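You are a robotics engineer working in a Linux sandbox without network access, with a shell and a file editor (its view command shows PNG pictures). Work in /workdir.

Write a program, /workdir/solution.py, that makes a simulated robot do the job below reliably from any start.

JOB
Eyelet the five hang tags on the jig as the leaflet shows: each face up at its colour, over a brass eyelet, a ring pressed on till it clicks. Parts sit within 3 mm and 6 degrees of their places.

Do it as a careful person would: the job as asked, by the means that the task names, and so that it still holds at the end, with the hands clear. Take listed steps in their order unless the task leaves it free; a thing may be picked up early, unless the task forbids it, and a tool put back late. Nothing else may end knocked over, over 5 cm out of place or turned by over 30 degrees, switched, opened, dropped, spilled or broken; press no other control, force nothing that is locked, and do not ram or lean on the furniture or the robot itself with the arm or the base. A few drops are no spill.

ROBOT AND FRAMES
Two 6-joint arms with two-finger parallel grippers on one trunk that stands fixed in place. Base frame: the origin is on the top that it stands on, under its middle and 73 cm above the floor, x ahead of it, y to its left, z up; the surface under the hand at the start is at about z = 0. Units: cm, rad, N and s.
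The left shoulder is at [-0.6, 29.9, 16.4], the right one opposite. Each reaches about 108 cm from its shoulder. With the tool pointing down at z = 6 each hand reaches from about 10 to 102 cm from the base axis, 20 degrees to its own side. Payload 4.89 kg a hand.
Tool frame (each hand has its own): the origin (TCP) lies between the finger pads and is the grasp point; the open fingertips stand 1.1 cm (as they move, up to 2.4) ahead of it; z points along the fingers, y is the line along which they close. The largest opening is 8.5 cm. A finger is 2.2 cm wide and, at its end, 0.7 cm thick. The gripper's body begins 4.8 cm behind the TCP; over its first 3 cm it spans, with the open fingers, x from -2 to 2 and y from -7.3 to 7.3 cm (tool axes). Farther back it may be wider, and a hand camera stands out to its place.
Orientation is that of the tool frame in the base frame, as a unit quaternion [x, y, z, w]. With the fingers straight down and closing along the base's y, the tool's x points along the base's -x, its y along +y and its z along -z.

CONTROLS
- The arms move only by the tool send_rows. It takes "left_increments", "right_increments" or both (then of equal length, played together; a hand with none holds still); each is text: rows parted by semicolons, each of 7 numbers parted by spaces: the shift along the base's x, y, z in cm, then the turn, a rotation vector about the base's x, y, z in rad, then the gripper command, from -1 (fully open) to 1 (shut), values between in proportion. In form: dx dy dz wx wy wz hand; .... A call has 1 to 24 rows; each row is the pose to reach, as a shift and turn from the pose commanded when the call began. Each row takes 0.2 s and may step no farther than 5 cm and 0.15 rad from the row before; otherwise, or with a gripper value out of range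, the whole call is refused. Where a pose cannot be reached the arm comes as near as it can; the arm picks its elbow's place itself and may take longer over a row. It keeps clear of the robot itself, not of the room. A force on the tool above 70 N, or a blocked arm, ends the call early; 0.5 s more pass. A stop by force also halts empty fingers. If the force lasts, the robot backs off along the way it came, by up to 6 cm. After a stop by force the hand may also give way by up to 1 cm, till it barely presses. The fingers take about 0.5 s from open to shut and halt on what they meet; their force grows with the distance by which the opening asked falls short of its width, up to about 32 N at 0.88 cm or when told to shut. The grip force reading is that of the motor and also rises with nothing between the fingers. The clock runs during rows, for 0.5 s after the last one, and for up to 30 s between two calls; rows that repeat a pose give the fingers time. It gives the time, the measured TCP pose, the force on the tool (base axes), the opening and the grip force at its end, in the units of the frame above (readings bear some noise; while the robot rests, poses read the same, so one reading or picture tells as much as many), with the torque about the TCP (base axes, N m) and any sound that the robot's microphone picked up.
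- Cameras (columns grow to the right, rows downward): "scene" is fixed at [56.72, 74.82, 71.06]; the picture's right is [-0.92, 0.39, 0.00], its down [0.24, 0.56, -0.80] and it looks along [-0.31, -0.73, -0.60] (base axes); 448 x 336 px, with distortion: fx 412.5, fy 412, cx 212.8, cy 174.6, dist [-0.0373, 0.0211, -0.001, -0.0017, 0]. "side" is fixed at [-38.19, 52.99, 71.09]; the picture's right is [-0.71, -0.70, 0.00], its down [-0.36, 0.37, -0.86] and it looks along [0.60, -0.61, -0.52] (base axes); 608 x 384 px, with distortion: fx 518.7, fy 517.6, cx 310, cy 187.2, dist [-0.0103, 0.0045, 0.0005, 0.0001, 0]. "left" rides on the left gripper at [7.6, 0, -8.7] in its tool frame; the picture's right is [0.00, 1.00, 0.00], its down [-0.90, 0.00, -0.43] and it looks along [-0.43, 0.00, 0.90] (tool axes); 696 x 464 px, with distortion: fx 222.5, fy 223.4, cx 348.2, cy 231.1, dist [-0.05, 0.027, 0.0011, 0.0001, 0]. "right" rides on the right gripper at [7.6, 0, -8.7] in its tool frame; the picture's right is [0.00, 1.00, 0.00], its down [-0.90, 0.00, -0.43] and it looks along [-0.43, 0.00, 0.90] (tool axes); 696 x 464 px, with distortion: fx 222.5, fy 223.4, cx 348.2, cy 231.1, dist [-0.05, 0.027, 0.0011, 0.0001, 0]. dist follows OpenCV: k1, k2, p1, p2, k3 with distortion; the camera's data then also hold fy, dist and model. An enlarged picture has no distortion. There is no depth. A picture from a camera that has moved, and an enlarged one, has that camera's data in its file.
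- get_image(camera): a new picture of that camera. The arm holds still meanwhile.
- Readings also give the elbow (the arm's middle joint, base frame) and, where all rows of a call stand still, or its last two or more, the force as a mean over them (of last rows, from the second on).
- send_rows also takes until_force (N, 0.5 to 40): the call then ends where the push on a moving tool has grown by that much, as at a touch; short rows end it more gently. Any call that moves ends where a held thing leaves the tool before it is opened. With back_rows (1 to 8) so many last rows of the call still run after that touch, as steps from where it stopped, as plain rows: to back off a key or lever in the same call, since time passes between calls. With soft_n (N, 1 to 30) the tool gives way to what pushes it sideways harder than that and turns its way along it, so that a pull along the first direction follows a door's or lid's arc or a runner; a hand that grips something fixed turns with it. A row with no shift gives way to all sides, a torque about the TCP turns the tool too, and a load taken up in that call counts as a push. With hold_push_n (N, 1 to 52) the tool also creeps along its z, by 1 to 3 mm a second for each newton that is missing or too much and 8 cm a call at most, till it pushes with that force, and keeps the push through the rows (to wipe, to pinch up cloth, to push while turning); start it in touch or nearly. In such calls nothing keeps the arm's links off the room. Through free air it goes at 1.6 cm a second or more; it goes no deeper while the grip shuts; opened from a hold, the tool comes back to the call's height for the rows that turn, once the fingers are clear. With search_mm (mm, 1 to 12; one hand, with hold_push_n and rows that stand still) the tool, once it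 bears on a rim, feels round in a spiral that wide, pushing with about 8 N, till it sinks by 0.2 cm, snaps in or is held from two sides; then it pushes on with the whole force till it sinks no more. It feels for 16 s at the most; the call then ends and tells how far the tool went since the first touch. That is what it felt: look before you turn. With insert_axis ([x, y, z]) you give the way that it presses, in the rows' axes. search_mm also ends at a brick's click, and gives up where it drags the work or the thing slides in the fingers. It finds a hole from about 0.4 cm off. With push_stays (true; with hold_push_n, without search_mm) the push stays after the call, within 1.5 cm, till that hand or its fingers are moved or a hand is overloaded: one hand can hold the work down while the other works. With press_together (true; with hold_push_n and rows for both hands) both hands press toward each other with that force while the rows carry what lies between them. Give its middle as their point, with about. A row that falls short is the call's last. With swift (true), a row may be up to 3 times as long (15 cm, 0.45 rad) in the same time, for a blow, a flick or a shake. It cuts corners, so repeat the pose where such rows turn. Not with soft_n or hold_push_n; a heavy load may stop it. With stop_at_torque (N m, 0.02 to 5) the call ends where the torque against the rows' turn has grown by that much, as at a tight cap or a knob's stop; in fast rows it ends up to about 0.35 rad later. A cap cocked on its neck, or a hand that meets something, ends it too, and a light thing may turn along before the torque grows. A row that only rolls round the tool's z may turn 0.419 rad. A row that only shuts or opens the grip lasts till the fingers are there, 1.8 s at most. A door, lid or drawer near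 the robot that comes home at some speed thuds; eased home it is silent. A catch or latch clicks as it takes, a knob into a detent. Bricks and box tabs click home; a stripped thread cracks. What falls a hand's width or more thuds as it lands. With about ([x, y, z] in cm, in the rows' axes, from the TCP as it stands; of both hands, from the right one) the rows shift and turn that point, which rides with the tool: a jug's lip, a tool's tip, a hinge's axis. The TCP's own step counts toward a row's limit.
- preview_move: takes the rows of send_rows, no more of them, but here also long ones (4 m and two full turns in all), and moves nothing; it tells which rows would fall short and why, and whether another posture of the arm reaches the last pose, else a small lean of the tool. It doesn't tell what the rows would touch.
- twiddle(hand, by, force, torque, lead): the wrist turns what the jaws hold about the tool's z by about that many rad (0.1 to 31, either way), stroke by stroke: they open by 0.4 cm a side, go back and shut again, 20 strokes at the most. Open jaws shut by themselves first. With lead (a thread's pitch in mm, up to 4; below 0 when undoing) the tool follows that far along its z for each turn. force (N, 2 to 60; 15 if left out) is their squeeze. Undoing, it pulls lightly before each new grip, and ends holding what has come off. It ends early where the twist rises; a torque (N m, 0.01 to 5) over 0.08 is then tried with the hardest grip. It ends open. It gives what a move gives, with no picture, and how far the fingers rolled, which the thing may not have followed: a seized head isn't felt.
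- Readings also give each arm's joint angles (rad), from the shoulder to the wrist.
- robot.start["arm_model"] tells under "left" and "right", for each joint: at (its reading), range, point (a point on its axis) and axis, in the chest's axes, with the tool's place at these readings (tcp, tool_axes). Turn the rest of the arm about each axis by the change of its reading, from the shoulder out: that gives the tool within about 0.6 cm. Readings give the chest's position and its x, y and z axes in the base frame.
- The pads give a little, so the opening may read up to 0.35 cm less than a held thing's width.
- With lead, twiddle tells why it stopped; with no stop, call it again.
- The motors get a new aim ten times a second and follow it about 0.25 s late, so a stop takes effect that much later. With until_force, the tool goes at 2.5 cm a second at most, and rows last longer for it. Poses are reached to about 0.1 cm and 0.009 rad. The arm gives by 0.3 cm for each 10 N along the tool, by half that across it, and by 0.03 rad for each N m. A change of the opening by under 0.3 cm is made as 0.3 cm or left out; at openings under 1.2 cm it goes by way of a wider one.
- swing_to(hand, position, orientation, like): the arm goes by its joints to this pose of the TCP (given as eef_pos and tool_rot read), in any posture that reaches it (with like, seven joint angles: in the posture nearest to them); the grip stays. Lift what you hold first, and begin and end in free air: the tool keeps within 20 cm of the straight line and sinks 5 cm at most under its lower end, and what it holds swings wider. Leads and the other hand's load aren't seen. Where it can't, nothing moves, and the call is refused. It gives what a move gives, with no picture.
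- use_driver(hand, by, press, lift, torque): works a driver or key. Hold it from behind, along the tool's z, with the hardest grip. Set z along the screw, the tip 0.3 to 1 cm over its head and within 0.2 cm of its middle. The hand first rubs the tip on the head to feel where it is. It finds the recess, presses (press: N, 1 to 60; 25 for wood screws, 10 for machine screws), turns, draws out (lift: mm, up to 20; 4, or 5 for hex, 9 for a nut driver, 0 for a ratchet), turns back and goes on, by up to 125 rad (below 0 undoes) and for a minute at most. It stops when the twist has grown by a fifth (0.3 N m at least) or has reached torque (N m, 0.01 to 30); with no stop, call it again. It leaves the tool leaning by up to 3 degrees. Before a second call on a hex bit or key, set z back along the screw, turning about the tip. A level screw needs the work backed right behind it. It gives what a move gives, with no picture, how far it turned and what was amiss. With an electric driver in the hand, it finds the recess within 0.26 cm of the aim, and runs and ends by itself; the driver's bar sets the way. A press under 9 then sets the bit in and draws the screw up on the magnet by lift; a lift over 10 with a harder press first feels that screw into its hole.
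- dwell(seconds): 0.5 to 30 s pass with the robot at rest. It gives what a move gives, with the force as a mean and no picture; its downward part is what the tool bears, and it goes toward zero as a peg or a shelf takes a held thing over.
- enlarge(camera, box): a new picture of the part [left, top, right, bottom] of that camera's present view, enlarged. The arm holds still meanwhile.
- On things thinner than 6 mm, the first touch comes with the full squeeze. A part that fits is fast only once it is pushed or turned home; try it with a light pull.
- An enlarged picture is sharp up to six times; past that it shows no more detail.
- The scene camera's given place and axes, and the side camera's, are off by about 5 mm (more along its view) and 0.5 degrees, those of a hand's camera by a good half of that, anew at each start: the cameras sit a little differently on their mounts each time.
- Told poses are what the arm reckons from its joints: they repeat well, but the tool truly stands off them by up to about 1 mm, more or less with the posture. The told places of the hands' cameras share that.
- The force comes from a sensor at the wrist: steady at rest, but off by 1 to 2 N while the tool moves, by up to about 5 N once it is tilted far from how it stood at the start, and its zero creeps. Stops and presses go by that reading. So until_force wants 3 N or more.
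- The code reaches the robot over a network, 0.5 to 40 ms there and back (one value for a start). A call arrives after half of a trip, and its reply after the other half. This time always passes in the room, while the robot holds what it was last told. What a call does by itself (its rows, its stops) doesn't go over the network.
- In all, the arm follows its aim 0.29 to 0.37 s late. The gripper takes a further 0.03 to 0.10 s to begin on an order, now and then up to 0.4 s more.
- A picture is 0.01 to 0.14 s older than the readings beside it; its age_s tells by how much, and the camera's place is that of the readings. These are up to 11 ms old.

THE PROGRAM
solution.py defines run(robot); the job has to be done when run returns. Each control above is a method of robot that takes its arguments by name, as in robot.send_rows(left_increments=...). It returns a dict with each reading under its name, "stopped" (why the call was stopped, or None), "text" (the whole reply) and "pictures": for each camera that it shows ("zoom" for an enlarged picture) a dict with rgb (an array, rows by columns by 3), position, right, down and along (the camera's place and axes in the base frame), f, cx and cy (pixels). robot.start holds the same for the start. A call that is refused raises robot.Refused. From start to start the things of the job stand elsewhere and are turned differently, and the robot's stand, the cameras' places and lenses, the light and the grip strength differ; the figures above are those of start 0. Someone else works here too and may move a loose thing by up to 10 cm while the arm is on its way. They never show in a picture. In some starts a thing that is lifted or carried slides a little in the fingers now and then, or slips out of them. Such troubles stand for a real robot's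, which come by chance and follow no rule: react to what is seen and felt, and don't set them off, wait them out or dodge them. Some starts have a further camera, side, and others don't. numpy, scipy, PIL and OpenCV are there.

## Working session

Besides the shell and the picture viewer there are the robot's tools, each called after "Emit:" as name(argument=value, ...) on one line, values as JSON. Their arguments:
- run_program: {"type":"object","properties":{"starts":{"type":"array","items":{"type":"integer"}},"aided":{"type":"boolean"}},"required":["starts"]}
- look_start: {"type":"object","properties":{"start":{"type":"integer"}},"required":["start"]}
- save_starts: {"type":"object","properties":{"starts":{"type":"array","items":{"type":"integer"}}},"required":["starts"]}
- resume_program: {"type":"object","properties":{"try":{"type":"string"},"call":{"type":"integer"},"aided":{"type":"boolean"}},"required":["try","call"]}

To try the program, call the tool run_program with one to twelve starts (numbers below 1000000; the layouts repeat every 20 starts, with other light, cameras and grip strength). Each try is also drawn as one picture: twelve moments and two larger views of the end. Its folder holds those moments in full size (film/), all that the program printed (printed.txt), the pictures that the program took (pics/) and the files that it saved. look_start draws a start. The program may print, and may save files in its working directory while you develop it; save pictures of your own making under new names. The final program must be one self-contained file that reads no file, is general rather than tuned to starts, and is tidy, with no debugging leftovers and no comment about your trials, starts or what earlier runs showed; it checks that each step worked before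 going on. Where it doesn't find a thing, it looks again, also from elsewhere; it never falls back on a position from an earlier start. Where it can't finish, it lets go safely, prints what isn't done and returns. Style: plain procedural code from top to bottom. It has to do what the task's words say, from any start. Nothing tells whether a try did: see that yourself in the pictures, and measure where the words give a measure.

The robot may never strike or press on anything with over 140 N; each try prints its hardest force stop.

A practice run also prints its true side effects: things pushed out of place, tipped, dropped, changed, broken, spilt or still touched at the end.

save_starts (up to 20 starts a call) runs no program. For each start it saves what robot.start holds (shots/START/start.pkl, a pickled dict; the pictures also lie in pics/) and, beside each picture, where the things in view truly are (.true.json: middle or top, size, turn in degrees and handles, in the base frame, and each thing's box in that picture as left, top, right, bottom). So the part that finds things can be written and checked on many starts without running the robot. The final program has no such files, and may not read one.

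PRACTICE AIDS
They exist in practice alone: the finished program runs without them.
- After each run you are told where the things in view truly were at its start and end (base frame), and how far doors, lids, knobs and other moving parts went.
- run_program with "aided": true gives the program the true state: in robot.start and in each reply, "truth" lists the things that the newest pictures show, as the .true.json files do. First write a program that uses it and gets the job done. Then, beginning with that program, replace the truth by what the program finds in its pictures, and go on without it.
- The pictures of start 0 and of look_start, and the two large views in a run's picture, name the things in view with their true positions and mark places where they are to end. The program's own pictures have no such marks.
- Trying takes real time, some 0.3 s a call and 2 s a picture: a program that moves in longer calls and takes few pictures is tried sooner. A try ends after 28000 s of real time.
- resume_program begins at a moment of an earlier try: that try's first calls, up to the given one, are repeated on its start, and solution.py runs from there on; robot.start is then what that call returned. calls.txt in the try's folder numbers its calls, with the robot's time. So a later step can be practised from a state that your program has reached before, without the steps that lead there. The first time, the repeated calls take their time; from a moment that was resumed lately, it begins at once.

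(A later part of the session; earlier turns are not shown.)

```bash
cd /workdir; L=runs/021_start200/log.txt; awk '/^> fill 0 tag/{c++} c==1' $L | sed -n 1,140p | cut -c1-200
```

```text
> fill 0 tag
   c265 t336.7 r n18 [ 39.92 -28.94  43.78] err [-0.07  0.04 -0.  ] F [0.0, 0.4, 0.4] w 1.95 0.0   
   c266 t338.1 r n4 [ 38. -33.  48.] err [ 0.04 -0.02  0.03] F [0.2, 0.2, 0.6] w 1.95 0.0   
> take <[27.16 28.46  1.62] [ 0.002 -0.014  0.044]> left
   c269 t342.0 l n15 [26.91 28.44  8.53] err [-0.04 -0.05  0.  ] F [0.0, -0.7, -1.0] w 6.16 0.0   
tag v069 0.920 <[27.16 28.39  1.54] [0.003 0.002 0.044]>
   c271 t343.1 l n2 [26.71 28.36  6.43] err [-0.03 -0.03  0.03] F [-0.1, -1.2, -0.7] w 5.28 0.0   
   c272 t344.5 l n3 [26.49 28.35  4.95] err [ 0.01 -0.04  0.02] F [-0.4, -0.2, -0.9] w 5.28 0.2 {'until_force': 6.0}  
   c273 t347.6 l n12 [26.26 28.34  3.47] err [-0.03  0.07 -0.01] F [-0.1, -1.1, -1.7] w 5.28 0.0 {'until_force': 4.0}  
   c274 t349.0 l n3 [26.25 28.37  3.47] err [-0.02  0.05 -0.02] F [-0.1, -1.3, -1.0] w 4.19 32.9   
   c275 t350.6 l n5 [27.02 28.36  8.47] err [ 0.    0.03 -0.01] F [0.0, -1.3, -1.8] w 4.19 33.3   
< take True c275
> lay left 0
   c277 t353.7 DROPPED row 9 [27.6 21.5  9.7] None left the tool
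   c278 t355.1 l n3 [27.65 19.44  9.76] err [-0.01  0.   -0.06] F [-0.3, -1.3, -1.5] w 3.33 0.1   
< lay False c278
> survey [tag] [27.64 19.44  9.7 ]
   c280 t360.4 l n21 [27.64 19.44 17.  ] err [-0.05 -0.06 -0.04] F [-1.0, -0.6, -1.4] w 8.51 0.0   
suspects v070 tag [[0.830 [40.166 28.122  1.603]] [0.830 [40.136 20.786  1.562]] [0.820 [28.048 21.574  1.596]] [0.790 [27.273 35.627  1.488]] [0.780 [27.795 21.106  2.914]] [0.750 [38.831 26.944  3.4
tag v071 0.885 <[28.06 21.6   1.56] [-0.032  0.002 -1.015]>
< survey None c282
> take <[28.06 21.6   1.56] [-0.032  0.002 -1.015]> left
   c285 t366.3 l n19 [27.57 22.58  9.05] err [-0.03 -0.04 -0.08] F [-0.4, -0.7, -0.6] w 6.21 0.1   
tag v072 0.949 <[28.   21.53  1.77] [-0.021 -0.014 -1.017]>
   c287 t367.4 l n2 [27.39 22.46  6.5 ] err [-0.02  0.02  0.01] F [-0.4, -1.6, -0.7] w 5.2 0.1   
   c288 t368.8 l n3 [27.41 22.43  5.  ] err [0.04 0.02 0.06] F [-0.4, -1.1, -0.4] w 5.2 0.0 {'until_force': 6.0}  
   c289 t371.8 l n12 [27.43 22.41  3.5 ] err [0.03 0.04 0.24] F [0.1, -1.0, 0.6] w 5.2 0.7 {'until_force': 4.0} stopped in row 12 (left hand): the force on the tool changed by as much as was asked; th
   c290 t373.2 l n3 [27.46 22.45  3.74] err [ 0.   -0.03  0.21] F [-2.7, -1.0, 6.3] w 3.36 1.6   
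   c291 t375.5 l n3 [27.46 22.42  3.95] err [-0.01  0.01  0.04] F [-1.1, -0.4, -0.9] w 4.93 0.1   
   c292 t377.1 l n5 [27.37 22.49  8.5 ] err [-0.04 -0.03 -0.23] F [-1.3, -0.3, -1.2] w 4.93 0.0   
< take False c292
> survey [tag] [28.06  21.603  1.557]
   c294 t381.6 l n19 [28.06 21.6  17.  ] err [ 0.03 -0.02 -0.02] F [-0.5, -0.4, -1.2] w 8.51 0.1   
suspects v073 tag [[0.830 [40.137 20.762  1.556]] [0.830 [40.269 28.153  1.51 ]] [0.810 [29.369 21.901  1.635]] [0.760 [39.126 27.269  3.136]] [0.750 [27.278 35.51   1.574]] [0.710 [39.151 20.429  3.0
tag v074 0.850 <[29.38 21.91  1.62] [-0.056  0.009 -0.734]>
< survey None c296
> take <[29.38 21.91  1.62] [-0.056  0.009 -0.734]> left
   c299 t388.2 l n17 [27.22 24.11  9.06] err [-0.02  0.04 -0.02] F [-0.9, -1.2, -0.1] w 6.24 0.1   
tag v075 0.927 <[29.27 21.89  1.73] [-0.025 -0.01  -0.737]>
   c301 t389.3 l n2 [26.94 23.91  6.41] err [0.04 0.07 0.01] F [0.1, -0.9, -0.2] w 5.25 0.1   
   c302 t390.8 l n3 [26.97 23.9   4.91] err [ 0.   -0.02  0.02] F [-1.0, -0.8, -0.6] w 5.25 0.0 {'until_force': 6.0}  
   c303 t393.5 l n12 [27.   23.89  3.41] err [0.02 0.03 0.33] F [-0.6, -0.5, 1.0] w 5.25 0.2 {'until_force': 4.0} stopped in row 11 (left hand): the force on the tool changed by as much as was asked; 
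   c304 t394.9 l n3 [27.02 23.92  3.74] err [ 0.04 -0.03  0.21] F [-1.7, -0.4, 6.4] w 3.36 1.2   
   c305 t396.8 l n3 [27.06 23.89  3.95] err [-0.01  0.    0.02] F [-0.6, -0.2, -1.2] w 4.96 0.0   
   c306 t398.2 l n4 [26.9  23.92  8.41] err [-0.11  0.03 -0.17] F [-0.8, -0.4, -1.5] w 4.96 0.0   
< take False c306
> survey [tag] [29.38  21.913  1.617]
   c308 t402.3 l n17 [29.38 21.91 17.  ] err [ 0.06 -0.07 -0.06] F [-1.2, -0.7, -1.4] w 8.51 0.0   
suspects v076 tag [[0.830 [40.258 28.199  1.51 ]] [0.820 [40.104 20.798  1.589]] [0.800 [30.089 22.428  1.435]] [0.750 [27.244 35.584  1.563]] [0.750 [29.884 22.05   2.674]] [0.750 [39.148 27.229  3.2
tag v077 0.892 <[30.08 22.4   1.49] [-0.051  0.046 -0.587]>
< survey None c310
> take <[30.08 22.4   1.49] [-0.051  0.046 -0.587]> left
   c313 t407.6 l n16 [28.82 23.48  9.13] err [-0.02  0.07 -0.02] F [-1.4, -0.1, -0.4] w 6.24 0.1   
tag v078 0.938 <[30.06 22.4   1.42] [-0.044  0.053 -0.585]>
   c315 t408.7 l n2 [29.   23.25  6.3 ] err [-0.01 -0.03 -0.01] F [-1.7, -0.6, -1.1] w 5.25 0.1   
   c316 t410.1 l n3 [29.12 23.12  4.81] err [ 0.01  0.04 -0.03] F [-1.5, 0.0, -0.4] w 5.25 0.1 {'until_force': 6.0}  
   c317 t412.8 l n11 [29.24 23.    3.32] err [-0.02  0.03  0.24] F [-0.3, -0.7, 0.0] w 5.25 0.1 {'until_force': 4.0} stopped in row 11 (left hand): the force on the tool changed by as much as was aske
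   c318 t414.2 l n3 [29.22 23.03  3.56] err [ 0.01 -0.04  0.13] F [-1.9, -1.3, 2.9] w 3.36 1.3   
   c319 t416.1 l n3 [29.22 23.02  3.61] err [ 0.02 -0.03  0.09] F [-1.7, -1.0, -1.4] w 4.96 0.0   
   c320 t417.7 l n5 [28.84 23.41  8.32] err [-0.04  0.05 -0.1 ] F [-2.0, -0.1, -1.8] w 4.96 0.0   
< take False c320
> survey [tag] [30.079 22.397  1.49 ]
   c322 t421.5 l n16 [30.08 22.4  17.  ] err [-0.06 -0.01 -0.07] F [-0.8, 0.1, -1.5] w 8.51 0.1   
suspects v079 tag [[0.830 [40.279 28.223  1.431]] [0.820 [40.106 20.783  1.557]] [0.790 [30.267 22.67   1.253]] [0.740 [39.271 27.316  3.145]] [0.730 [27.244 35.582  1.531]] [0.650 [39.111 20.448  3.2
tag v080 0.903 <[30.29 22.74  0.99] [-0.08   0.147 -0.558]>
< survey None c324
< fill None c324
> fill 1 tag
> take <[40.1  20.85  1.47] [ 0.001 -0.001 -0.042]> left
   c327 t427.3 l n18 [34.08 21.46 13.13] err [ 0.02  0.   -0.06] F [-1.3, -0.9, -2.1] w 6.24 0.0   
   c328 t431.5 l n18 [38.09 20.93  8.25] err [-0.01  0.03  0.03] F [-0.5, -1.0, -0.2] w 6.24 0.2   
tag v081 0.938 <[40.13 20.87  1.55] [-0.001 -0.005 -0.043]>
   c330 t432.7 l n2 [38.11 20.96  6.33] err [-0.03 -0.   -0.04] F [-1.3, -0.9, -1.2] w 5.25 0.1   
   c331 t434.1 l n3 [38.12 20.96  4.83] err [-0.03 -0.03  0.03] F [-0.2, -1.1, 0.0] w 5.25 0.0 {'until_force': 6.0}  
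   c332 t437.1 l n12 [38.12 20.96  3.33] err [ 0.04  0.   -0.03] F [-0.6, -0.2, -0.2] w 5.25 0.1 {'until_force': 4.0}  
   c333 t439.2 l n3 [38.14 20.96  3.32] err [ 0.02  0.   -0.02] F [-1.0, -0.2, -0.3] w 4.19 38.5   
   c334 t440.8 l n5 [38.1  20.96  8.33] err [ 0.01 -0.   -0.01] F [-0.6, -0.6, -0.6] w 4.19 38.1   
< take True c334
> lay left 1
   c336 t443.4 DROPPED row 7 [34.8 13.2  9.7] None left the tool
   c337 t444.9 l n3 [33.47 11.04  9.7 ] err [0.01 0.   0.  ] F [-0.1, -0.7, -0.7] w 3.28 0.1   
< lay False c337
> survey [tag] [33.48 11.04  9.7 ]
   c339 t449.5 l n18 [33.44 11.01 15.1 ] err [0.02 0.04 0.02] F [0.1, 0.6, -1.5] w 8.51 0.0   
   c340 t451.8 l n8 [33.48 11.04 17.  ] err [-0.02  0.01  0.04] F [-0.8, 0.1, -0.6] w 8.51 0.1   
suspects v082 tag [[0.840 [23.4    3.739  1.46 ]] [0.830 [40.31  28.231  1.52 ]] [0.820 [37.093 19.413  1.477]] [0.770 [30.368 22.53   1.317]] [0.760 [39.239 26.217  3.57 ]] [0.750 [33.419 28.146  1.5
tag v083 0.734 <[37.14 19.47  1.35] [-0.475 -0.186  0.603]>
< survey None c342
> take <[37.14 19.47  1.35] [-0.475 -0.186  0.603]> left
   c345 t458.5 l n18 [32.67 21.67 12.33] err [0.06 0.05 0.02] F [-0.6, -0.5, -0.7] w 6.24 0.1   
   c346 t461.5 l n12 [34.64 19.46  8.47] err [-0.05  0.05 -0.03] F [-2.5, 0.3, -0.6] w 6.24 0.1   
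tag v084 0.939 <[36.97 19.35  1.58] [-0.466 -0.155  0.632]>
   c348 t462.6 l n2 [35.23 19.13  5.88] err [0.04 0.   0.  ] F [-2.0, 0.9, -0.4] w 5.25 0.0   
   c349 t464.0 l n3 [35.61 18.99  4.43] err [-0.03  0.06  0.01] F [-0.6, 0.2, 0.6] w 5.25 0.1 {'until_force': 6.0}  
   c350 t465.1 l n12 [36.   18.85  2.99] err [-0.38  0.16  1.34] F [-1.7, 0.0, -0.4] w 5.25 0.1 {'until_force': 4.0} stopped in row 3 (left hand): the force on the tool changed by as much as was asked
   c351 t466.5 l n4 [34.72 19.31  7.99] err [-0.02 -0.03  0.01] F [-1.3, 0.7, -1.0] w 5.25 0.1   
< take False c351
> survey [tag] [37.136 19.468  1.347]
   c353 t470.8 l n18 [32.87 22.54 14.07] err [ 0.02 -0.02  0.03] F [-0.2, -0.6, -1.5] w 8.51 0.0   
   c354 t474.0 l n13 [37.14 19.47 17.  ] err [-0.03  0.03  0.  ] F [-0.9, 0.0, -1.0] w 8.51 0.1   
suspects v085 tag [[0.820 [40.229 28.209  1.58 ]] [0.810 [37.002 19.38   1.56 ]] [0.790 [30.411 22.706  1.268]] [0.720 [39.769 27.159  3.173]] [0.720 [27.317 35.706  1.563]] [0.690 [24.873 26.528  1.2
tag v086 0.958 <[37.02 19.37  1.61] [-0.47  -0.16   0.628]>
< survey None c356
> slide_clear <[37.02 19.37  1.61] [-0.47  -0.16   0.628]>
   c358 t479.1 l n13 [34.24 17.41  9.7 ] err [ 0.05 -0.01 -0.03] F [-0.6, -0.6, 0.5] w 0.0 31.0   
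   c359 t481.4 l n5 [34.24 17.41  5.9 ] err [-0.04  0.01  0.02] F [-0.7, -0.8, 0.0] w 0.0 31.5 {'until_force': 6.0}  
   c360 t484.5 l n18 [34.24 17.41  3.5 ] err [-0.03 -0.03  1.07] F [-0.3, -0.4, 0.7] w 0.0 31.8 {'until_force': 4.0} stopped in row 13 (left hand): the force on the tool changed by as much as was aske
   c361 t488.9 l n19 [31.44 16.23  4.57] err [ 0.09 -0.02 -0.38] F [0.0, 2.0, 1.9] w 0.0 31.7 {'hold_push_n': 5}  
   c362 t490.5 l n5 [31.53 16.21  9.19] err [-0.06  0.03 -0.19] F [-0.9, -0.4, -1.7] w 0.0 31.6   
< slide_clear None c362
> survey [tag] [37.02  19.373  1.608]
   c364 t493.8 l n13 [37.02 19.37 17.  ] err [-0.02  0.05  0.09] F [-1.1, -0.8, -1.1] w 8.51 0.0   
suspects v087 tag [[0.820 [40.232 28.197  1.597]] [0.820 [36.745 19.176  1.522]] [0.780 [30.419 22.748  1.197]] [0.740 [27.361 35.614  1.669]] [0.710 [39.743 27.115  3.236]] [0.690 [30.675 22.041  2.8
tag v088 0.946 <[36.76 19.16  1.56] [-0.453 -0.143  0.587]>
< survey None c366
> take <[36.76 19.16  1.56] [-0.453 -0.143  0.587]> left
   c369 t499.5 l n18 [42.11 22.31 12.58] err [-0.02 -0.04 -0.  ] F [-1.0, 0.4, -1.2] w 6.24 0.1   
   c370 t502.9 l n14 [34.06 18.96  8.81] err [ 0.02 -0.04  0.05] F [-1.1, -1.2, -0.1] w 6.24 0.0   
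tag v089 0.968 <[36.76 19.15  1.57] [-0.457 -0.141  0.587]>
   c372 t504.1 l n2 [33.84 18.27  5.87] err [0.01 0.06 0.05] F [-2.2, -2.0, -1.1] w 5.25 0.1   
   c373 t505.5 l n3 [33.66 17.75  4.48] err [-0.01 -0.03 -0.05] F [-1.4, -1.8, -1.2] w 5.25 0.1 {'until_force': 6.0}  
   c374 t506.9 l n11 [33.49 17.22  3.08] err [0.1  0.39 1.15] F [0.2, -1.7, -1.0] w 5.25 0.0 {'until_force': 4.0} stopped in row 4 (left hand): the force on the tool changed by as much as was asked; t
   c375 t508.4 l n4 [34.07 18.98  8.08] err [0.05 0.06 0.04] F [-1.0, -2.2, -1.4] w 5.25 0.1   
< take False c375
> survey [tag] [36.759 19.163  1.555]
   c377 t512.6 l n18 [40.76 23.81 13.88] err [ 0.04  0.01 -0.02] F [-0.9, 0.4, -1.2] w 8.51 0.0   
   c378 t516.0 l n14 [36.76 19.16 17.  ] err [0.05 0.04 0.04] F [-0.1, -0.6, -0.8] w 8.51 0.1   
suspects v090 tag [[0.820 [40.219 28.207  1.582]] [0.820 [36.737 19.181  1.518]] [0.790 [30.419 22.722  1.24 ]] [0.710 [27.26  35.704  1.511]] [0.690 [39.605 26.868  3.584]] [0.690 [30.654 21.973  3.0
tag v091 0.951 <[36.75 19.15  1.56] [-0.452 -0.144  0.586]>
< survey None c380
> slide_clear <[36.75 19.15  1.56] [-0.452 -0.144  0.586]>
   c384 t522.6 l n21 [33.89 17.31  9.65] err [-0.03  0.03  0.02] F [0.0, -0.3, -0.4] w 0.0 30.7   
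   c385 t524.9 l n5 [33.89 17.31  5.85] err [0.   0.02 0.02] F [-0.5, -0.8, -0.3] w 0.0 30.4 {'until_force': 6.0}  
   c386 t527.8 l n18 [33.89 17.31  3.45] err [ 0.04 -0.    1.18] F [-1.0, -0.1, -0.2] w 0.0 30.5 {'until_force': 4.0} stopped in row 12 (left hand): the force on the tool changed by as much as was ask
   c387 t532.2 l n19 [31.16 16.16  4.63] err [ 0.   -0.   -0.47] F [0.1, 1.0, 1.8] w 0.0 31.0 {'hold_push_n': 5}  
   c388 t533.9 l n5 [31.16 16.16  9.16] err [-0.05  0.   -0.03] F [-0.6, -1.3, -1.5] w 0.0 30.6   
< slide_clear None c388
> survey [tag] [36.749 19.154  1.565]
   c390 t538.7 l n21 [36.75 19.15 17.  ] err [-0.01 -0.03 -0.06] F [0.1, 0.2, -1.7] w 8.51 0.1   
suspects v092 tag [[0.820 [40.218 28.165  1.602]] [0.820 [36.391 19.258  1.53 ]] [0.790 [30.423 22.71   1.224]] [0.720 [39.788 27.157  3.085]] [0.700 [36.186 18.775  3.026]] [0.670 [30.677 21.971  2.9
```

```bash
cd /workdir; for r in runs/01[2-8]_* runs/020_*; do [ -f $r/log.txt ] && awk -v r=$r '/^> fill/{k=$3 $4} /left the tool/{printf "%s %s %s %s | ", r,k,$1,$2; f=1} END{if(f)print ""}' $r/log.txt; done; for s in 201 202 203 204 205; do echo; echo == $s; python3 dev/story.py 021_start$s tag | cut -c1-900; done
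```

```text
runs/012_start3 4tag c285 t364.8 | 
runs/012_start4 0ring c308 t366.1 | 
runs/014_start6 0eyelet c130 t118.2 | runs/014_start6 1eyelet c167 t164.9 | runs/014_start6 2eyelet c229 t241.9 | runs/014_start6 3eyelet c275 t298.4 | runs/014_start6 4eyelet c323 t349.0 | runs/014_start6 0tag c363 t398.6 | runs/014_start6 1tag c502 t573.6 | runs/014_start6 2tag c584 t670.5 | runs/014_start6 2tag c597 t683.9 | runs/014_start6 3tag c649 t760.5 | runs/014_start6 4tag c689 t810.0 | runs/014_start6 1ring c728 t857.6 | runs/014_start6 2ring c776 t915.7 | runs/014_start6 3ring c824 t972.4 | runs/014_start6 4ring c871 t1027.4 | 
runs/015_start7 3eyelet c280 t226.2 | runs/015_start7 0tag c338 t302.1 | runs/015_start7 1tag c509 t529.7 | runs/015_start7 2tag c551 t587.1 | runs/015_start7 3tag c596 t647.5 | runs/015_start7 4tag c638 t709.2 | runs/015_start7 3ring c921 t1072.3 | runs/015_start7 4ring c969 t1130.2 | 
runs/016_start7  c45 t388.3 | 
runs/017_start107 1eyelet c166 t157.7 | 
runs/017_start109 2eyelet c145 t176.7 | 
runs/018_start108 0eyelet c110 t138.6 | 
runs/018_start117 0ring c306 t388.1 | runs/018_start117 4ring c455 t570.0 | runs/018_start117 4ring c470 t584.5 | 

== 201

0 tag: v063=.94(27.1 28.3 1.51 t0.01) take:T@c237 DROP[22.9 14.3 9.7] lay:F@c240 [look v064] v065=.95(24.7 16.9 0.56 t0.01) 
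1 tag: v066=.98(40.1 20.8 1.53 t0.00) take:T@c253 DROP[35. 14.  9.6] lay:F@c256 [look v067] v068=.94(37.0 15.8 0.53 t0.01) v069=.90(36.9 15.8 0.61 t0.00) take:T@c269 lay:T@c280 
2 tag: v074=.92(27.2 35.4 1.54 t0.00) take:T@c289 DROP[25. 19.9 9.7] lay:F@c292 [look v075] v076=.92(26.2 22.5 1.58 t0.01) v077=.95(26.1 22.5 1.68 t0.00) take:F@c306 [look v078] v079=.97(26.2 21.9 1.68 t0.01) v080=.94(26.2 21.9 1.65 t0.01) SLIP@c318 take:F@c320 [look v081] v082=.96(26.0 22.1 1.71 t0.01) v083=.92(26.1 22.1 1.66 t0.01) take:F@c334 [look v084] v085=.94(25.9 22.4 1.68 t0.01) v086=.94(25.9 22.4 1.68 t0.00) take:F@c348 [look v087] v088=.95(25.2 21.6 1.99 t0.14) v089=.94(25.3 21.6 1.99 t0.15) SLIP@c360 take:F@c362 [look v090] v091=.94(24.9 21.9 2.06 t0.15) SLIDE_CLEAR [look v092] v093=.94(24.8 19.1 1.60 t0.10) v094=.94(24.9 19.0 1.63 t0.10) take:T@c387 thread!0.421 lay:T@c398 
3 tag: v099=.22 take:F@c402 [look v100] v101=.96(26.3 18.6 1.42 t0.10) v102=.95(26.4 18.6 1.40 t0.10) DROP[25.1 17.5 6.9] take:T@c416 lay:F@c416 [look v103] v104=.92(26.4 18.5 1.42 t0.10) v105=.95(26.5 18.5 1.40 t0.10) take:T@c429 thread!0.953 thread!0.537 lay:T@c449 
4 tag: v113=.98(40.2 28.2 1.52 t0.00) take:T@c458 DROP[35. 10.2 9.9] lay:F@c461 [look v114] v115=.94(36.0 12.5 1.08 t0.32) v116=.95(36.0 12.5 1.06 t0.31) take:T@c474 lay:T@c485 
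0 tag: v121=.97(24.5 17.0 0.61 t0.00) take:T@c494 lay:T@c505

== 202

0 tag: v063=.94(32.2 33.3 1.50 t0.01) take:T@c230 DROP[36.1 18.6 9.8] lay:F@c233 [look v064] v065=.79(36.4 20.1 1.05 t0.16) v066=.93(36.3 20.2 0.88 t0.16) take:T@c246 lay:T@c257 
1 tag: v071=.98(45.2 25.8 1.53 t0.00) DROP[44.2 25.9 8.3] take:T@c268 lay:F@c268 [look v072] v073=.88(45.2 25.8 1.55 t0.03) v074=.98(45.2 25.8 1.53 t0.00) take:T@c281 lay:T@c292 
2 tag: v079=.92(32.2 40.5 1.49 t0.00) take:T@c302 DROP[33.9 36.4 9.5] lay:F@c305 [look v080] v081=.87(33.7 37.9 1.25 t0.26) v082=.95(33.7 37.9 1.20 t0.27) take:T@c318 lay:T@c330 
3 tag: v087=.95(32.2 25.8 1.53 t0.00) take:T@c339 DROP[30. 13.5 9.7] lay:F@c342 [look v088] v089=.89(30.8 14.3 1.82 t0.20) v090=.94(30.8 14.2 1.99 t0.20) take:T@c356 lay:T@c366 
4 tag: v094=.98(45.2 33.2 1.50 t0.01) take:T@c376 DROP[41.5 26.7 9.6] lay:F@c379 [look v095] v096=.86(43.5 28.3 1.79 t0.20) v097=.95(43.5 28.3 1.85 t0.21) take:T@c392 lay:T@c403

== 203

0 tag: v063=.91(32.2 33.4 1.49 t0.01) take:T@c214 DROP[36. 17.5 9.8] lay:F@c217 [look v064] v065=.81(36.3 18.1 0.81 t0.13) v066=.93(36.3 18.1 0.77 t0.14) take:T@c230 DROP[33.5 1.8 10.1] lay:F@c233 [look v067] v068=.90(34.3 3.2 3.79 t0.39) v069=.96(34.4 3.1 3.87 t0.39) take:F@c255 [look v070] v071=.96(34.3 3.1 3.76 t0.39) SLIDE_CLEAR [look v072] v073=.96(34.3 3.2 3.64 t0.37) v074=.90(34.2 3.1 3.58 t0.35) take:T@c281 lay:T@c292 
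1 tag: v079=.98(45.2 25.9 1.52 t0.00) DROP[44.2 25.9 8.3] take:T@c302 lay:F@c302 [look v080] v081=.89(45.5 25.8 1.53 t0.03) v082=.98(45.5 25.8 1.51 t0.00) take:T@c315 lay:T@c327 
2 tag: v087=.90(32.2 40.5 1.49 t0.01) take:T@c337 DROP[35.6 32.7 9.6] lay:F@c340 [look v088] v089=.80(35.8 34.4 1.43 t0.01) v090=.92(35.8 34.2 1.64 t0.02) take:T@c353 DROP[37.3 19.7 9.6] lay:F@c356 [look v091] v092=.76(38.0 20.6 0.65 t0.17) v093=.90(37.9 20.5 0.87 t0.16) take:T@c370 lay:T@c381 
3 tag: v098=.95(32.1 25.8 1.49 t0.01) take:T@c390 DROP[31.2 25.8 9.5] lay:F@c393 [look v099] v100=.86(32.2 25.7 1.51 t0.04) v101=.95(32.2 25.7 1.50 t0.01) take:T@c406 lay:T@c417 
4 tag: v106=.98(45.2 33.2 1.52 t0.00) take:T@c427 DROP[33.8 15.3 9.6] lay:F@c430 [look v107] v108=.85(35.5 15.7 0.58 t0.03) v109=.91(35.5 15.7 0.62 t0.00) take:F@c444 [look v110] v111=.87(35.9 16.0 0.56 t0.01) v112=.89(35.9 16.0 0.56 t0.01) take:T@c457 lay:T@c468

== 204

0 tag: v056=.94(32.2 38.4 1.54 t0.00) take:T@c195 DROP[34. 25.8 9.8] lay:F@c198 [look v057] v058=.85(34.8 30.4 1.71 t0.04) v059=.95(34.8 30.3 1.72 t0.00) take:T@c211 SLIP@c213 lay:F@c213 [look v060] v061=.93(34.3 18.7 2.72 t0.25) v062=.94(34.3 18.7 2.72 t0.24) take:T@c226 lay:T@c237 
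1 tag: v067=.97(45.2 30.8 1.55 t0.00) take:T@c246 DROP[38.3 16.9 9.9] lay:F@c249 [look v068] v069=.94(41.2 19.5 1.27 t0.36) v070=.98(41.2 19.5 1.33 t0.37) take:T@c262 lay:T@c273 
2 tag: v075=.92(32.2 45.5 1.54 t0.00) take:T@c282 DROP[35.2 36.5 9.7] lay:F@c285 [look v076] [look v077] v078=.80(35.1 40.0 1.19 t0.37) v079=.89(35.1 40.0 1.32 t0.33) take:T@c302 lay:T@c313 
3 tag: v084=.95(32.1 30.3 1.53 t0.00) take:T@c322 DROP[32.5 8. 10.1] lay:F@c325 [look v085] v086=.87(33.6 8.3 4.53 t0.13) v087=.79(33.5 8.4 4.62 t0.22) take:T@c338 lay:T@c349 
4 tag: v092=.96(45.2 38.2 1.53 t0.00) DROP[44.2 38.2 5.8] take:T@c359 lay:F@c359 [look v093] v094=.88(45.3 38.2 1.49 t0.02) v095=.97(45.2 38.1 1.55 t0.00) take:T@c372 lay:T@c383

== 205

0 tag: v069=.94(32.1 38.3 1.43 t0.01) take:T@c234 DROP[36. 30.1 9.6] lay:F@c237 [look v070] v071=.83(36.1 31.8 1.42 t0.03) v072=.96(36.0 31.7 1.64 t0.01) take:T@c250 lay:T@c261 
1 tag: v077=.99(45.2 30.9 1.44 t0.00) take:T@c270 DROP[40.7 19.7 9.7] lay:F@c273 [look v078] v079=.85(42.3 20.6 0.46 t0.04) v080=.94(42.3 20.6 0.54 t0.00) SLIP@c286 take:T@c286 lay:F@c286 [look v081] v082=.85(42.3 21.6 0.51 t0.03) v083=.93(42.3 21.6 0.57 t0.00) take:T@c299 SLIP@c301 lay:F@c301 [look v084] v085=.85(41.4 5.7 3.87 t0.06) v086=.94(41.4 5.7 4.15 t0.07) take:T@c315 thread!0.902 lay:T@c335 
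2 tag: v094=.93(32.1 45.5 1.43 t0.00) take:T@c344 DROP[36. 38.6 9.6] lay:F@c347 [look v095] v096=.81(35.8 40.6 1.46 t0.20) v097=.93(35.7 40.5 1.72 t0.20) take:T@c360 lay:T@c371 
3 tag: v102=.96(32.2 30.9 1.44 t0.00) take:T@c380 DROP[32.5 20.6 9.6] lay:F@c383 [look v103] v104=.85(33.5 21.9 0.46 t0.04) v105=.95(33.5 21.9 0.53 t0.01) take:F@c397 [look v106] v107=.87(33.7 22.2 0.47 t0.03) v108=.93(33.8 22.2 0.51 t0.01) take:T@c410 SLIP@c412 lay:F@c412 [look v109] v110=.88(32.0 17.1 0.44 t0.02) v111=.95(32.0 17.1 0.53 t0.00) take:T@c425 thread!0.967 lay:T@c445 
4 tag: v119=.97(45.1 38.2 1.44 t0.00) take:T@c454 DROP[43. 31.  9.5] lay:F@c457 [look v120] v121=.97(44.5 33.6 1.05 t0.26) v122=.95(44.6 33.6 1.03 t0.25) take:T@c470 lay:T@c481
```

```bash
cd /workdir; cat dev/exp4.py; cat dev/lib.py; cat runs/016_start7/printed.txt | head -60; grep -n -A9 -E "^tag v(080|083|105|108|111) " runs/021_start205/log.txt | cut -c1-170
```

```text
def run(robot):
    hand='left'
    job=dict(robot=Counted(robot),reading=robot.start,clicks=0)
    job[hand]=dict(aim=read_tool(robot.start,hand),opening=5.2,held=None,parked=False)
    t0=job[hand]['aim']; yaw=tool_yaw(t0)
    tag=frame((t0[0,3],t0[1,3],0.6),(0,0,yaw))@frame((1,0,0))
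    def trial(name,pitch,extra,steps,final,start=5.2,hold=None):
        tool=tag@grip_on('tag',0,pitch)
        job[hand]['opening']=start
        move(job,hand,[shifted(tool,2*UP)])
        s=lower(job,hand,tool,UP,1.2)
        z0=tool_now(job,hand)[2,3]
        if extra: play(job,hand,[shifted(job[hand]['aim'],-extra*UP)]*2,pressing=True)
        f0=job['reading']['left_force'][2]
        for o in steps:
            job[hand]['opening']=o
            play(job,hand,[job[hand]['aim']]*2,pressing=True)
        job[hand]['opening']=final
        play(job,hand,[job[hand]['aim']]*3,pressing=True,**({'hold_push_n':hold} if hold else {}))
        r=job['reading']; w,f,g,z=r['left_width'],r['left_force'][2],r['left_grasp_force'],r['left_eef_pos'][2]
        a=job[hand]['aim']
        play(job,hand,[shifted(a,0.5*UP),shifted(a,1.2*UP),shifted(a,1.2*UP)])
        w2,g2=job['reading']['left_width'],job['reading']['left_grasp_force']
        play(job,hand,[shifted(a,0.8*UP),shifted(a,0.35*UP),shifted(a,0.35*UP)])
        set_opening(job,hand,5.2)
        print('%-14s pitch %.2f short %.2f z0 %.2f f0 %.1f | w %.2f F %.1f g %.1f z %.2f | lifted w %.2f g %.1f'%(name,pitch,s,z0,f0,w,f,g,z,w2,g2))
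    for pitch in (0,0.15,0.3):
        trial('plain',pitch,0,[],3.3)
        trial('pressed',pitch,0.25,[],3.3)
        trial('gentle',pitch,0,[],3.9)
        trial('stepped',pitch,0,[4.7,4.35,4.0],3.3)
        trial('near',pitch,0,[],3.3,start=4.7)
        trial('near gentle',pitch,0.15,[],3.9,start=4.7)
import os; os.environ.setdefault('OMP_NUM_THREADS','1'); os.environ.setdefault('OPENBLAS_NUM_THREADS','1')
import glob,pickle,time,sys
exec(compile(''.join(open(f).read() for f in sorted(glob.glob('/workdir/dev/src/*.py'))),'src','exec'))
np.set_printoptions(precision=3,suppress=True,linewidth=170)
def overlay(view,items,crop=None,size=None):
    im=np.clip(view['image'],0,255).astype(np.uint8)[:,:,::-1].copy(); U=[]
    for shape,pose,*b in items:
        P,T=shown_edges(shape,pose,view['camera'][:3,3],view['gripper']+list(b[0] if b else []))
        for u,v in to_pixels(view['camera'],view['lens'],carry(pose,P)):
            if abs(u)<2000 and abs(v)<2000: cv2.circle(im,(int(u*16),int(v*16)),10,(255,0,255),-1,cv2.LINE_AA,4)
    return im
def sheet(ims,cols,out,scale=1):
    H=max(i.shape[0] for i in ims);W=max(i.shape[1] for i in ims)
    ims=[cv2.copyMakeBorder(i,0,H-i.shape[0],0,W-i.shape[1],0) for i in ims]
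    while len(ims)%cols: ims.append(ims[0]*0)
    im=np.vstack([np.hstack(ims[i:i+cols]) for i in range(0,len(ims),cols)])
    cv2.imwrite(out,cv2.resize(im,None,fx=scale,fy=scale,interpolation=cv2.INTER_AREA))
def load_view(f,mount_error=None):
    p,mount,me,op=pickle.load(open(f,'rb')); p['rgb']=cv2.imdecode(p['rgb'],1)
    return make_view(p,mount,me if mount_error is None else mount_error,op)
plain          pitch 0.00 short 0.31 z0 2.70 f0 1.4 | w 3.37 F 11.0 g 1.0 z 3.16 | lifted w 3.31 g 0.0
pressed        pitch 0.00 short 0.31 z0 2.70 f0 5.9 | w 3.28 F 5.4 g 0.1 z 3.16 | lifted w 3.28 g 0.1
gentle         pitch 0.00 short 0.32 z0 2.71 f0 1.0 | w 3.64 F 9.4 g 1.4 z 3.11 | lifted w 3.89 g 0.0
stepped        pitch 0.00 short 0.33 z0 2.72 f0 1.1 | w 3.37 F 9.6 g 0.2 z 3.14 | lifted w 3.37 g 0.1
near           pitch 0.00 short 0.40 z0 2.79 f0 0.9 | w 3.40 F 9.1 g 0.8 z 3.14 | lifted w 3.37 g 0.1
near gentle    pitch 0.00 short 0.40 z0 2.79 f0 3.8 | w 3.83 F 13.0 g 2.9 z 3.08 | lifted w 3.76 g 0.0
plain          pitch 0.15 short 0.30 z0 2.83 f0 0.8 | w 4.19 F 5.5 g 34.4 z 3.03 | lifted w 4.19 g 34.4
pressed        pitch 0.15 short 0.32 z0 2.85 f0 6.0 | w 4.19 F 10.9 g 33.7 z 3.01 | lifted w 4.19 g 34.4
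gentle         pitch 0.15 short 0.32 z0 2.85 f0 1.2 | w 4.19 F 8.5 g 19.8 z 3.02 | lifted w 4.19 g 20.0
stepped        pitch 0.15 short 0.30 z0 2.83 f0 1.2 | w 4.16 F 5.4 g 33.1 z 3.02 | lifted w 4.16 g 33.2
near           pitch 0.15 short 0.41 z0 2.94 f0 1.0 | w 4.19 F 4.1 g 34.7 z 3.04 | lifted w 4.19 g 34.4
near gentle    pitch 0.15 short 0.42 z0 2.95 f0 3.6 | w 4.19 F 5.8 g 20.5 z 3.03 | lifted w 4.19 g 19.9
plain          pitch 0.30 short 0.33 z0 2.94 f0 1.2 | w 4.19 F 10.5 g 34.5 z 3.13 | lifted w 4.19 g 34.3
pressed        pitch 0.30 short 0.32 z0 2.93 f0 6.1 | w 4.19 F 12.1 g 34.6 z 3.12 | lifted w 4.19 g 33.8
gentle         pitch 0.30 short 0.34 z0 2.95 f0 0.9 | w 4.19 F 6.8 g 20.5 z 3.09 | lifted w 4.19 g 20.0
stepped        pitch 0.30 short 0.32 z0 2.93 f0 0.9 | w 4.19 F 6.8 g 34.1 z 3.13 | lifted w 4.19 g 33.7
near           pitch 0.30 short 0.41 z0 3.02 f0 0.6 | w 4.19 F 3.1 g 34.1 z 3.12 | lifted w 4.16 g 35.2
near gentle    pitch 0.30 short 0.43 z0 3.04 f0 3.3 | w 4.19 F 6.2 g 20.1 z 3.11 | lifted w 4.19 g 20.2
333:tag v080 0.941 <[42.3  20.63  0.54] [-0.002  0.004 -0.572]>
334-   c282 t351.0 l n2 [40.98 21.4   5.4 ] err [-0.02  0.03 -0.  ] F [0.3, -0.2, 0.6] w 5.2 0.0   
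335-   c283 t352.5 l n3 [41.17 21.3   3.92] err [-0.   -0.01 -0.02] F [0.5, 0.0, 0.9] w 5.2 0.1 {'until_force': 6.0}  
336-   c284 t355.0 l n11 [41.37 21.2   2.43] err [-0.03  0.    0.39] F [0.5, 0.1, 1.1] w 5.2 0.1 {'until_force': 4.0} stopped in row 10 (left hand): the force on the tool
337-   c285 t356.8 l n3 [41.34 21.2   2.82] err [ 0.03 -0.02  0.18] F [-0.2, -0.8, 6.8] w 4.16 34.7   
338-   c286 t358.1 l n5 [40.71 21.53  7.43] err [-0.   -0.06 -0.39] F [0.8, -1.0, -0.9] w 3.35 0.2  stopped in row 4 (left hand): the held thing left the tool; the comman
339-< take True c286
340-> lay left 1
341-< lay False c286
342-> survey [tag] [40.71 21.47  7.04]
--
349:tag v083 0.936 <[42.27 21.63  0.57] [-0.003 -0.001 -0.537]>
350-   c295 t369.0 l n2 [41.84 21.81  5.43] err [ 0.    0.02 -0.02] F [0.0, 0.0, -0.3] w 5.25 0.1   
351-   c296 t370.4 l n3 [41.66 21.94  3.94] err [0.   0.02 0.05] F [0.6, -0.2, -0.9] w 5.25 0.1 {'until_force': 6.0}  
352-   c297 t373.1 l n12 [41.48 22.08  2.46] err [0.08 0.   0.35] F [0.2, -0.3, 0.0] w 5.25 0.4 {'until_force': 4.0} stopped in row 11 (left hand): the force on the tool 
353-   c298 t374.5 l n3 [41.56 22.08  2.81] err [-0.01 -0.06  0.19] F [-1.9, 0.6, 5.5] w 4.11 34.6   
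354-   c299 t376.2 l n5 [42.08 21.64  7.46] err [ 0.01  0.01 -0.08] F [0.7, 0.8, -0.9] w 4.11 34.7   
355-< take True c299
356-> lay left 1
357-   c301 t379.0 l n12 [40.6   5.43 10.34] err [-0.01 -0.02 -0.03] F [-0.2, -0.8, -1.1] w 3.33 0.1  stopped in row 12 (left hand): the held thing left the tool; the com
358-< lay False c301
--
460:tag v105 0.954 <[33.45 21.86  0.53] [ 0.001  0.005 -0.578]>
461-   c392 t501.6 l n2 [32.13 22.62  5.39] err [-0.02  0.06 -0.01] F [0.3, -0.5, 0.4] w 5.25 0.0   
462-   c393 t503.1 l n3 [32.33 22.53  3.9 ] err [ 0.   -0.01  0.04] F [0.3, 0.2, 0.9] w 5.25 0.0 {'until_force': 6.0}  
463-   c394 t505.7 l n12 [32.52 22.43  2.42] err [-0.04  0.03  0.4 ] F [0.8, -0.5, 0.9] w 5.25 0.0 {'until_force': 4.0} stopped in row 10 (left hand): the force on the to
464-   c395 t507.1 l n3 [32.48 22.46  2.82] err [ 0.01 -0.07  0.3 ] F [-3.8, -2.1, 11.9] w 3.07 3.6   
465-   c396 t509.5 l n3 [32.49 22.39  3.12] err [-0.01 -0.02  0.09] F [0.2, -0.1, 0.5] w 4.99 0.0   
466-   c397 t510.9 l n4 [31.87 22.75  7.42] err [-0.01  0.08 -0.34] F [0.6, 0.0, 0.3] w 4.99 0.0   
467-< take False c397
468-> survey [tag] [33.504 21.908  0.457]
469-   c399 t515.0 l n17 [33.5  21.91 17.  ] err [-0.01  0.03  0.02] F [0.2, 0.0, -0.9] w 8.48 0.1   
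--
475:tag v108 0.938 <[33.75 22.2   0.51] [-0.001  0.008 -0.571]>
476-   c406 t521.5 l n2 [30.76 24.04  5.39] err [-0.   -0.01  0.01] F [0.5, -0.2, 0.4] w 5.2 0.1   
477-   c407 t522.9 l n3 [30.95 23.94  3.91] err [-0.    0.02  0.  ] F [0.6, 0.0, 0.2] w 5.2 0.0 {'until_force': 6.0}  
478-   c408 t525.5 l n12 [31.14 23.85  2.42] err [-0.01 -0.02  0.4 ] F [0.2, 0.1, 1.3] w 5.2 0.0 {'until_force': 4.0} stopped in row 11 (left hand): the force on the tool
479-   c409 t527.6 l n3 [31.13 23.83  2.82] err [ 0.   -0.01  0.18] F [-0.1, -2.3, 7.6] w 4.16 35.2   
480-   c410 t529.3 l n5 [30.51 24.17  7.42] err [-0.02  0.06 -0.05] F [0.0, -0.7, 0.5] w 4.16 35.2   
481-< take True c410
482-> lay left 3
483-   c412 t530.8 l n13 [27.83  4.44 10.31] err [ 3.01 12.56 -0.52] F [-0.1, 0.3, 0.5] w 3.33 0.0  stopped in row 5 (left hand): the held thing left the tool; the comman
484-< lay False c412
--
492:tag v111 0.950 <[31.97 17.06  0.53] [-0.001  0.003 -1.023]>
493-   c421 t542.1 l n2 [31.13 18.35  5.4 ] err [-0.03 -0.02 -0.03] F [0.5, 0.3, 1.0] w 5.25 0.0   
494-   c422 t543.5 l n3 [31.26 18.16  3.92] err [ 0.    0.02 -0.02] F [0.1, 0.0, 1.2] w 5.25 0.0 {'until_force': 6.0}  
495-   c423 t546.2 l n11 [31.39 17.98  2.43] err [-0.03 -0.    0.39] F [0.7, -1.2, 1.1] w 5.25 0.1 {'until_force': 4.0} stopped in row 11 (left hand): the force on the to
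496-   c424 t548.3 l n3 [31.36 17.98  2.82] err [0.02 0.01 0.17] F [-0.8, -0.3, 8.3] w 4.21 35.0   
497-   c425 t549.9 l n5 [30.96 18.59  7.43] err [-0.07 -0.02 -0.09] F [0.4, 0.5, 0.5] w 4.21 35.1   
498-< take True c425
499-> lay left 3
500-   c427 t552.4 l n9 [27.82  5.45 10.31] err [-0.01  0.01 -0.11] F [0.3, 0.4, 0.7] w 4.21 34.8   
501-jig v112 0.761 <[28.76  8.12  2.02] [ 0.014  0.002 -3.125]> [0.761 0.761 0.104 0.051]
```

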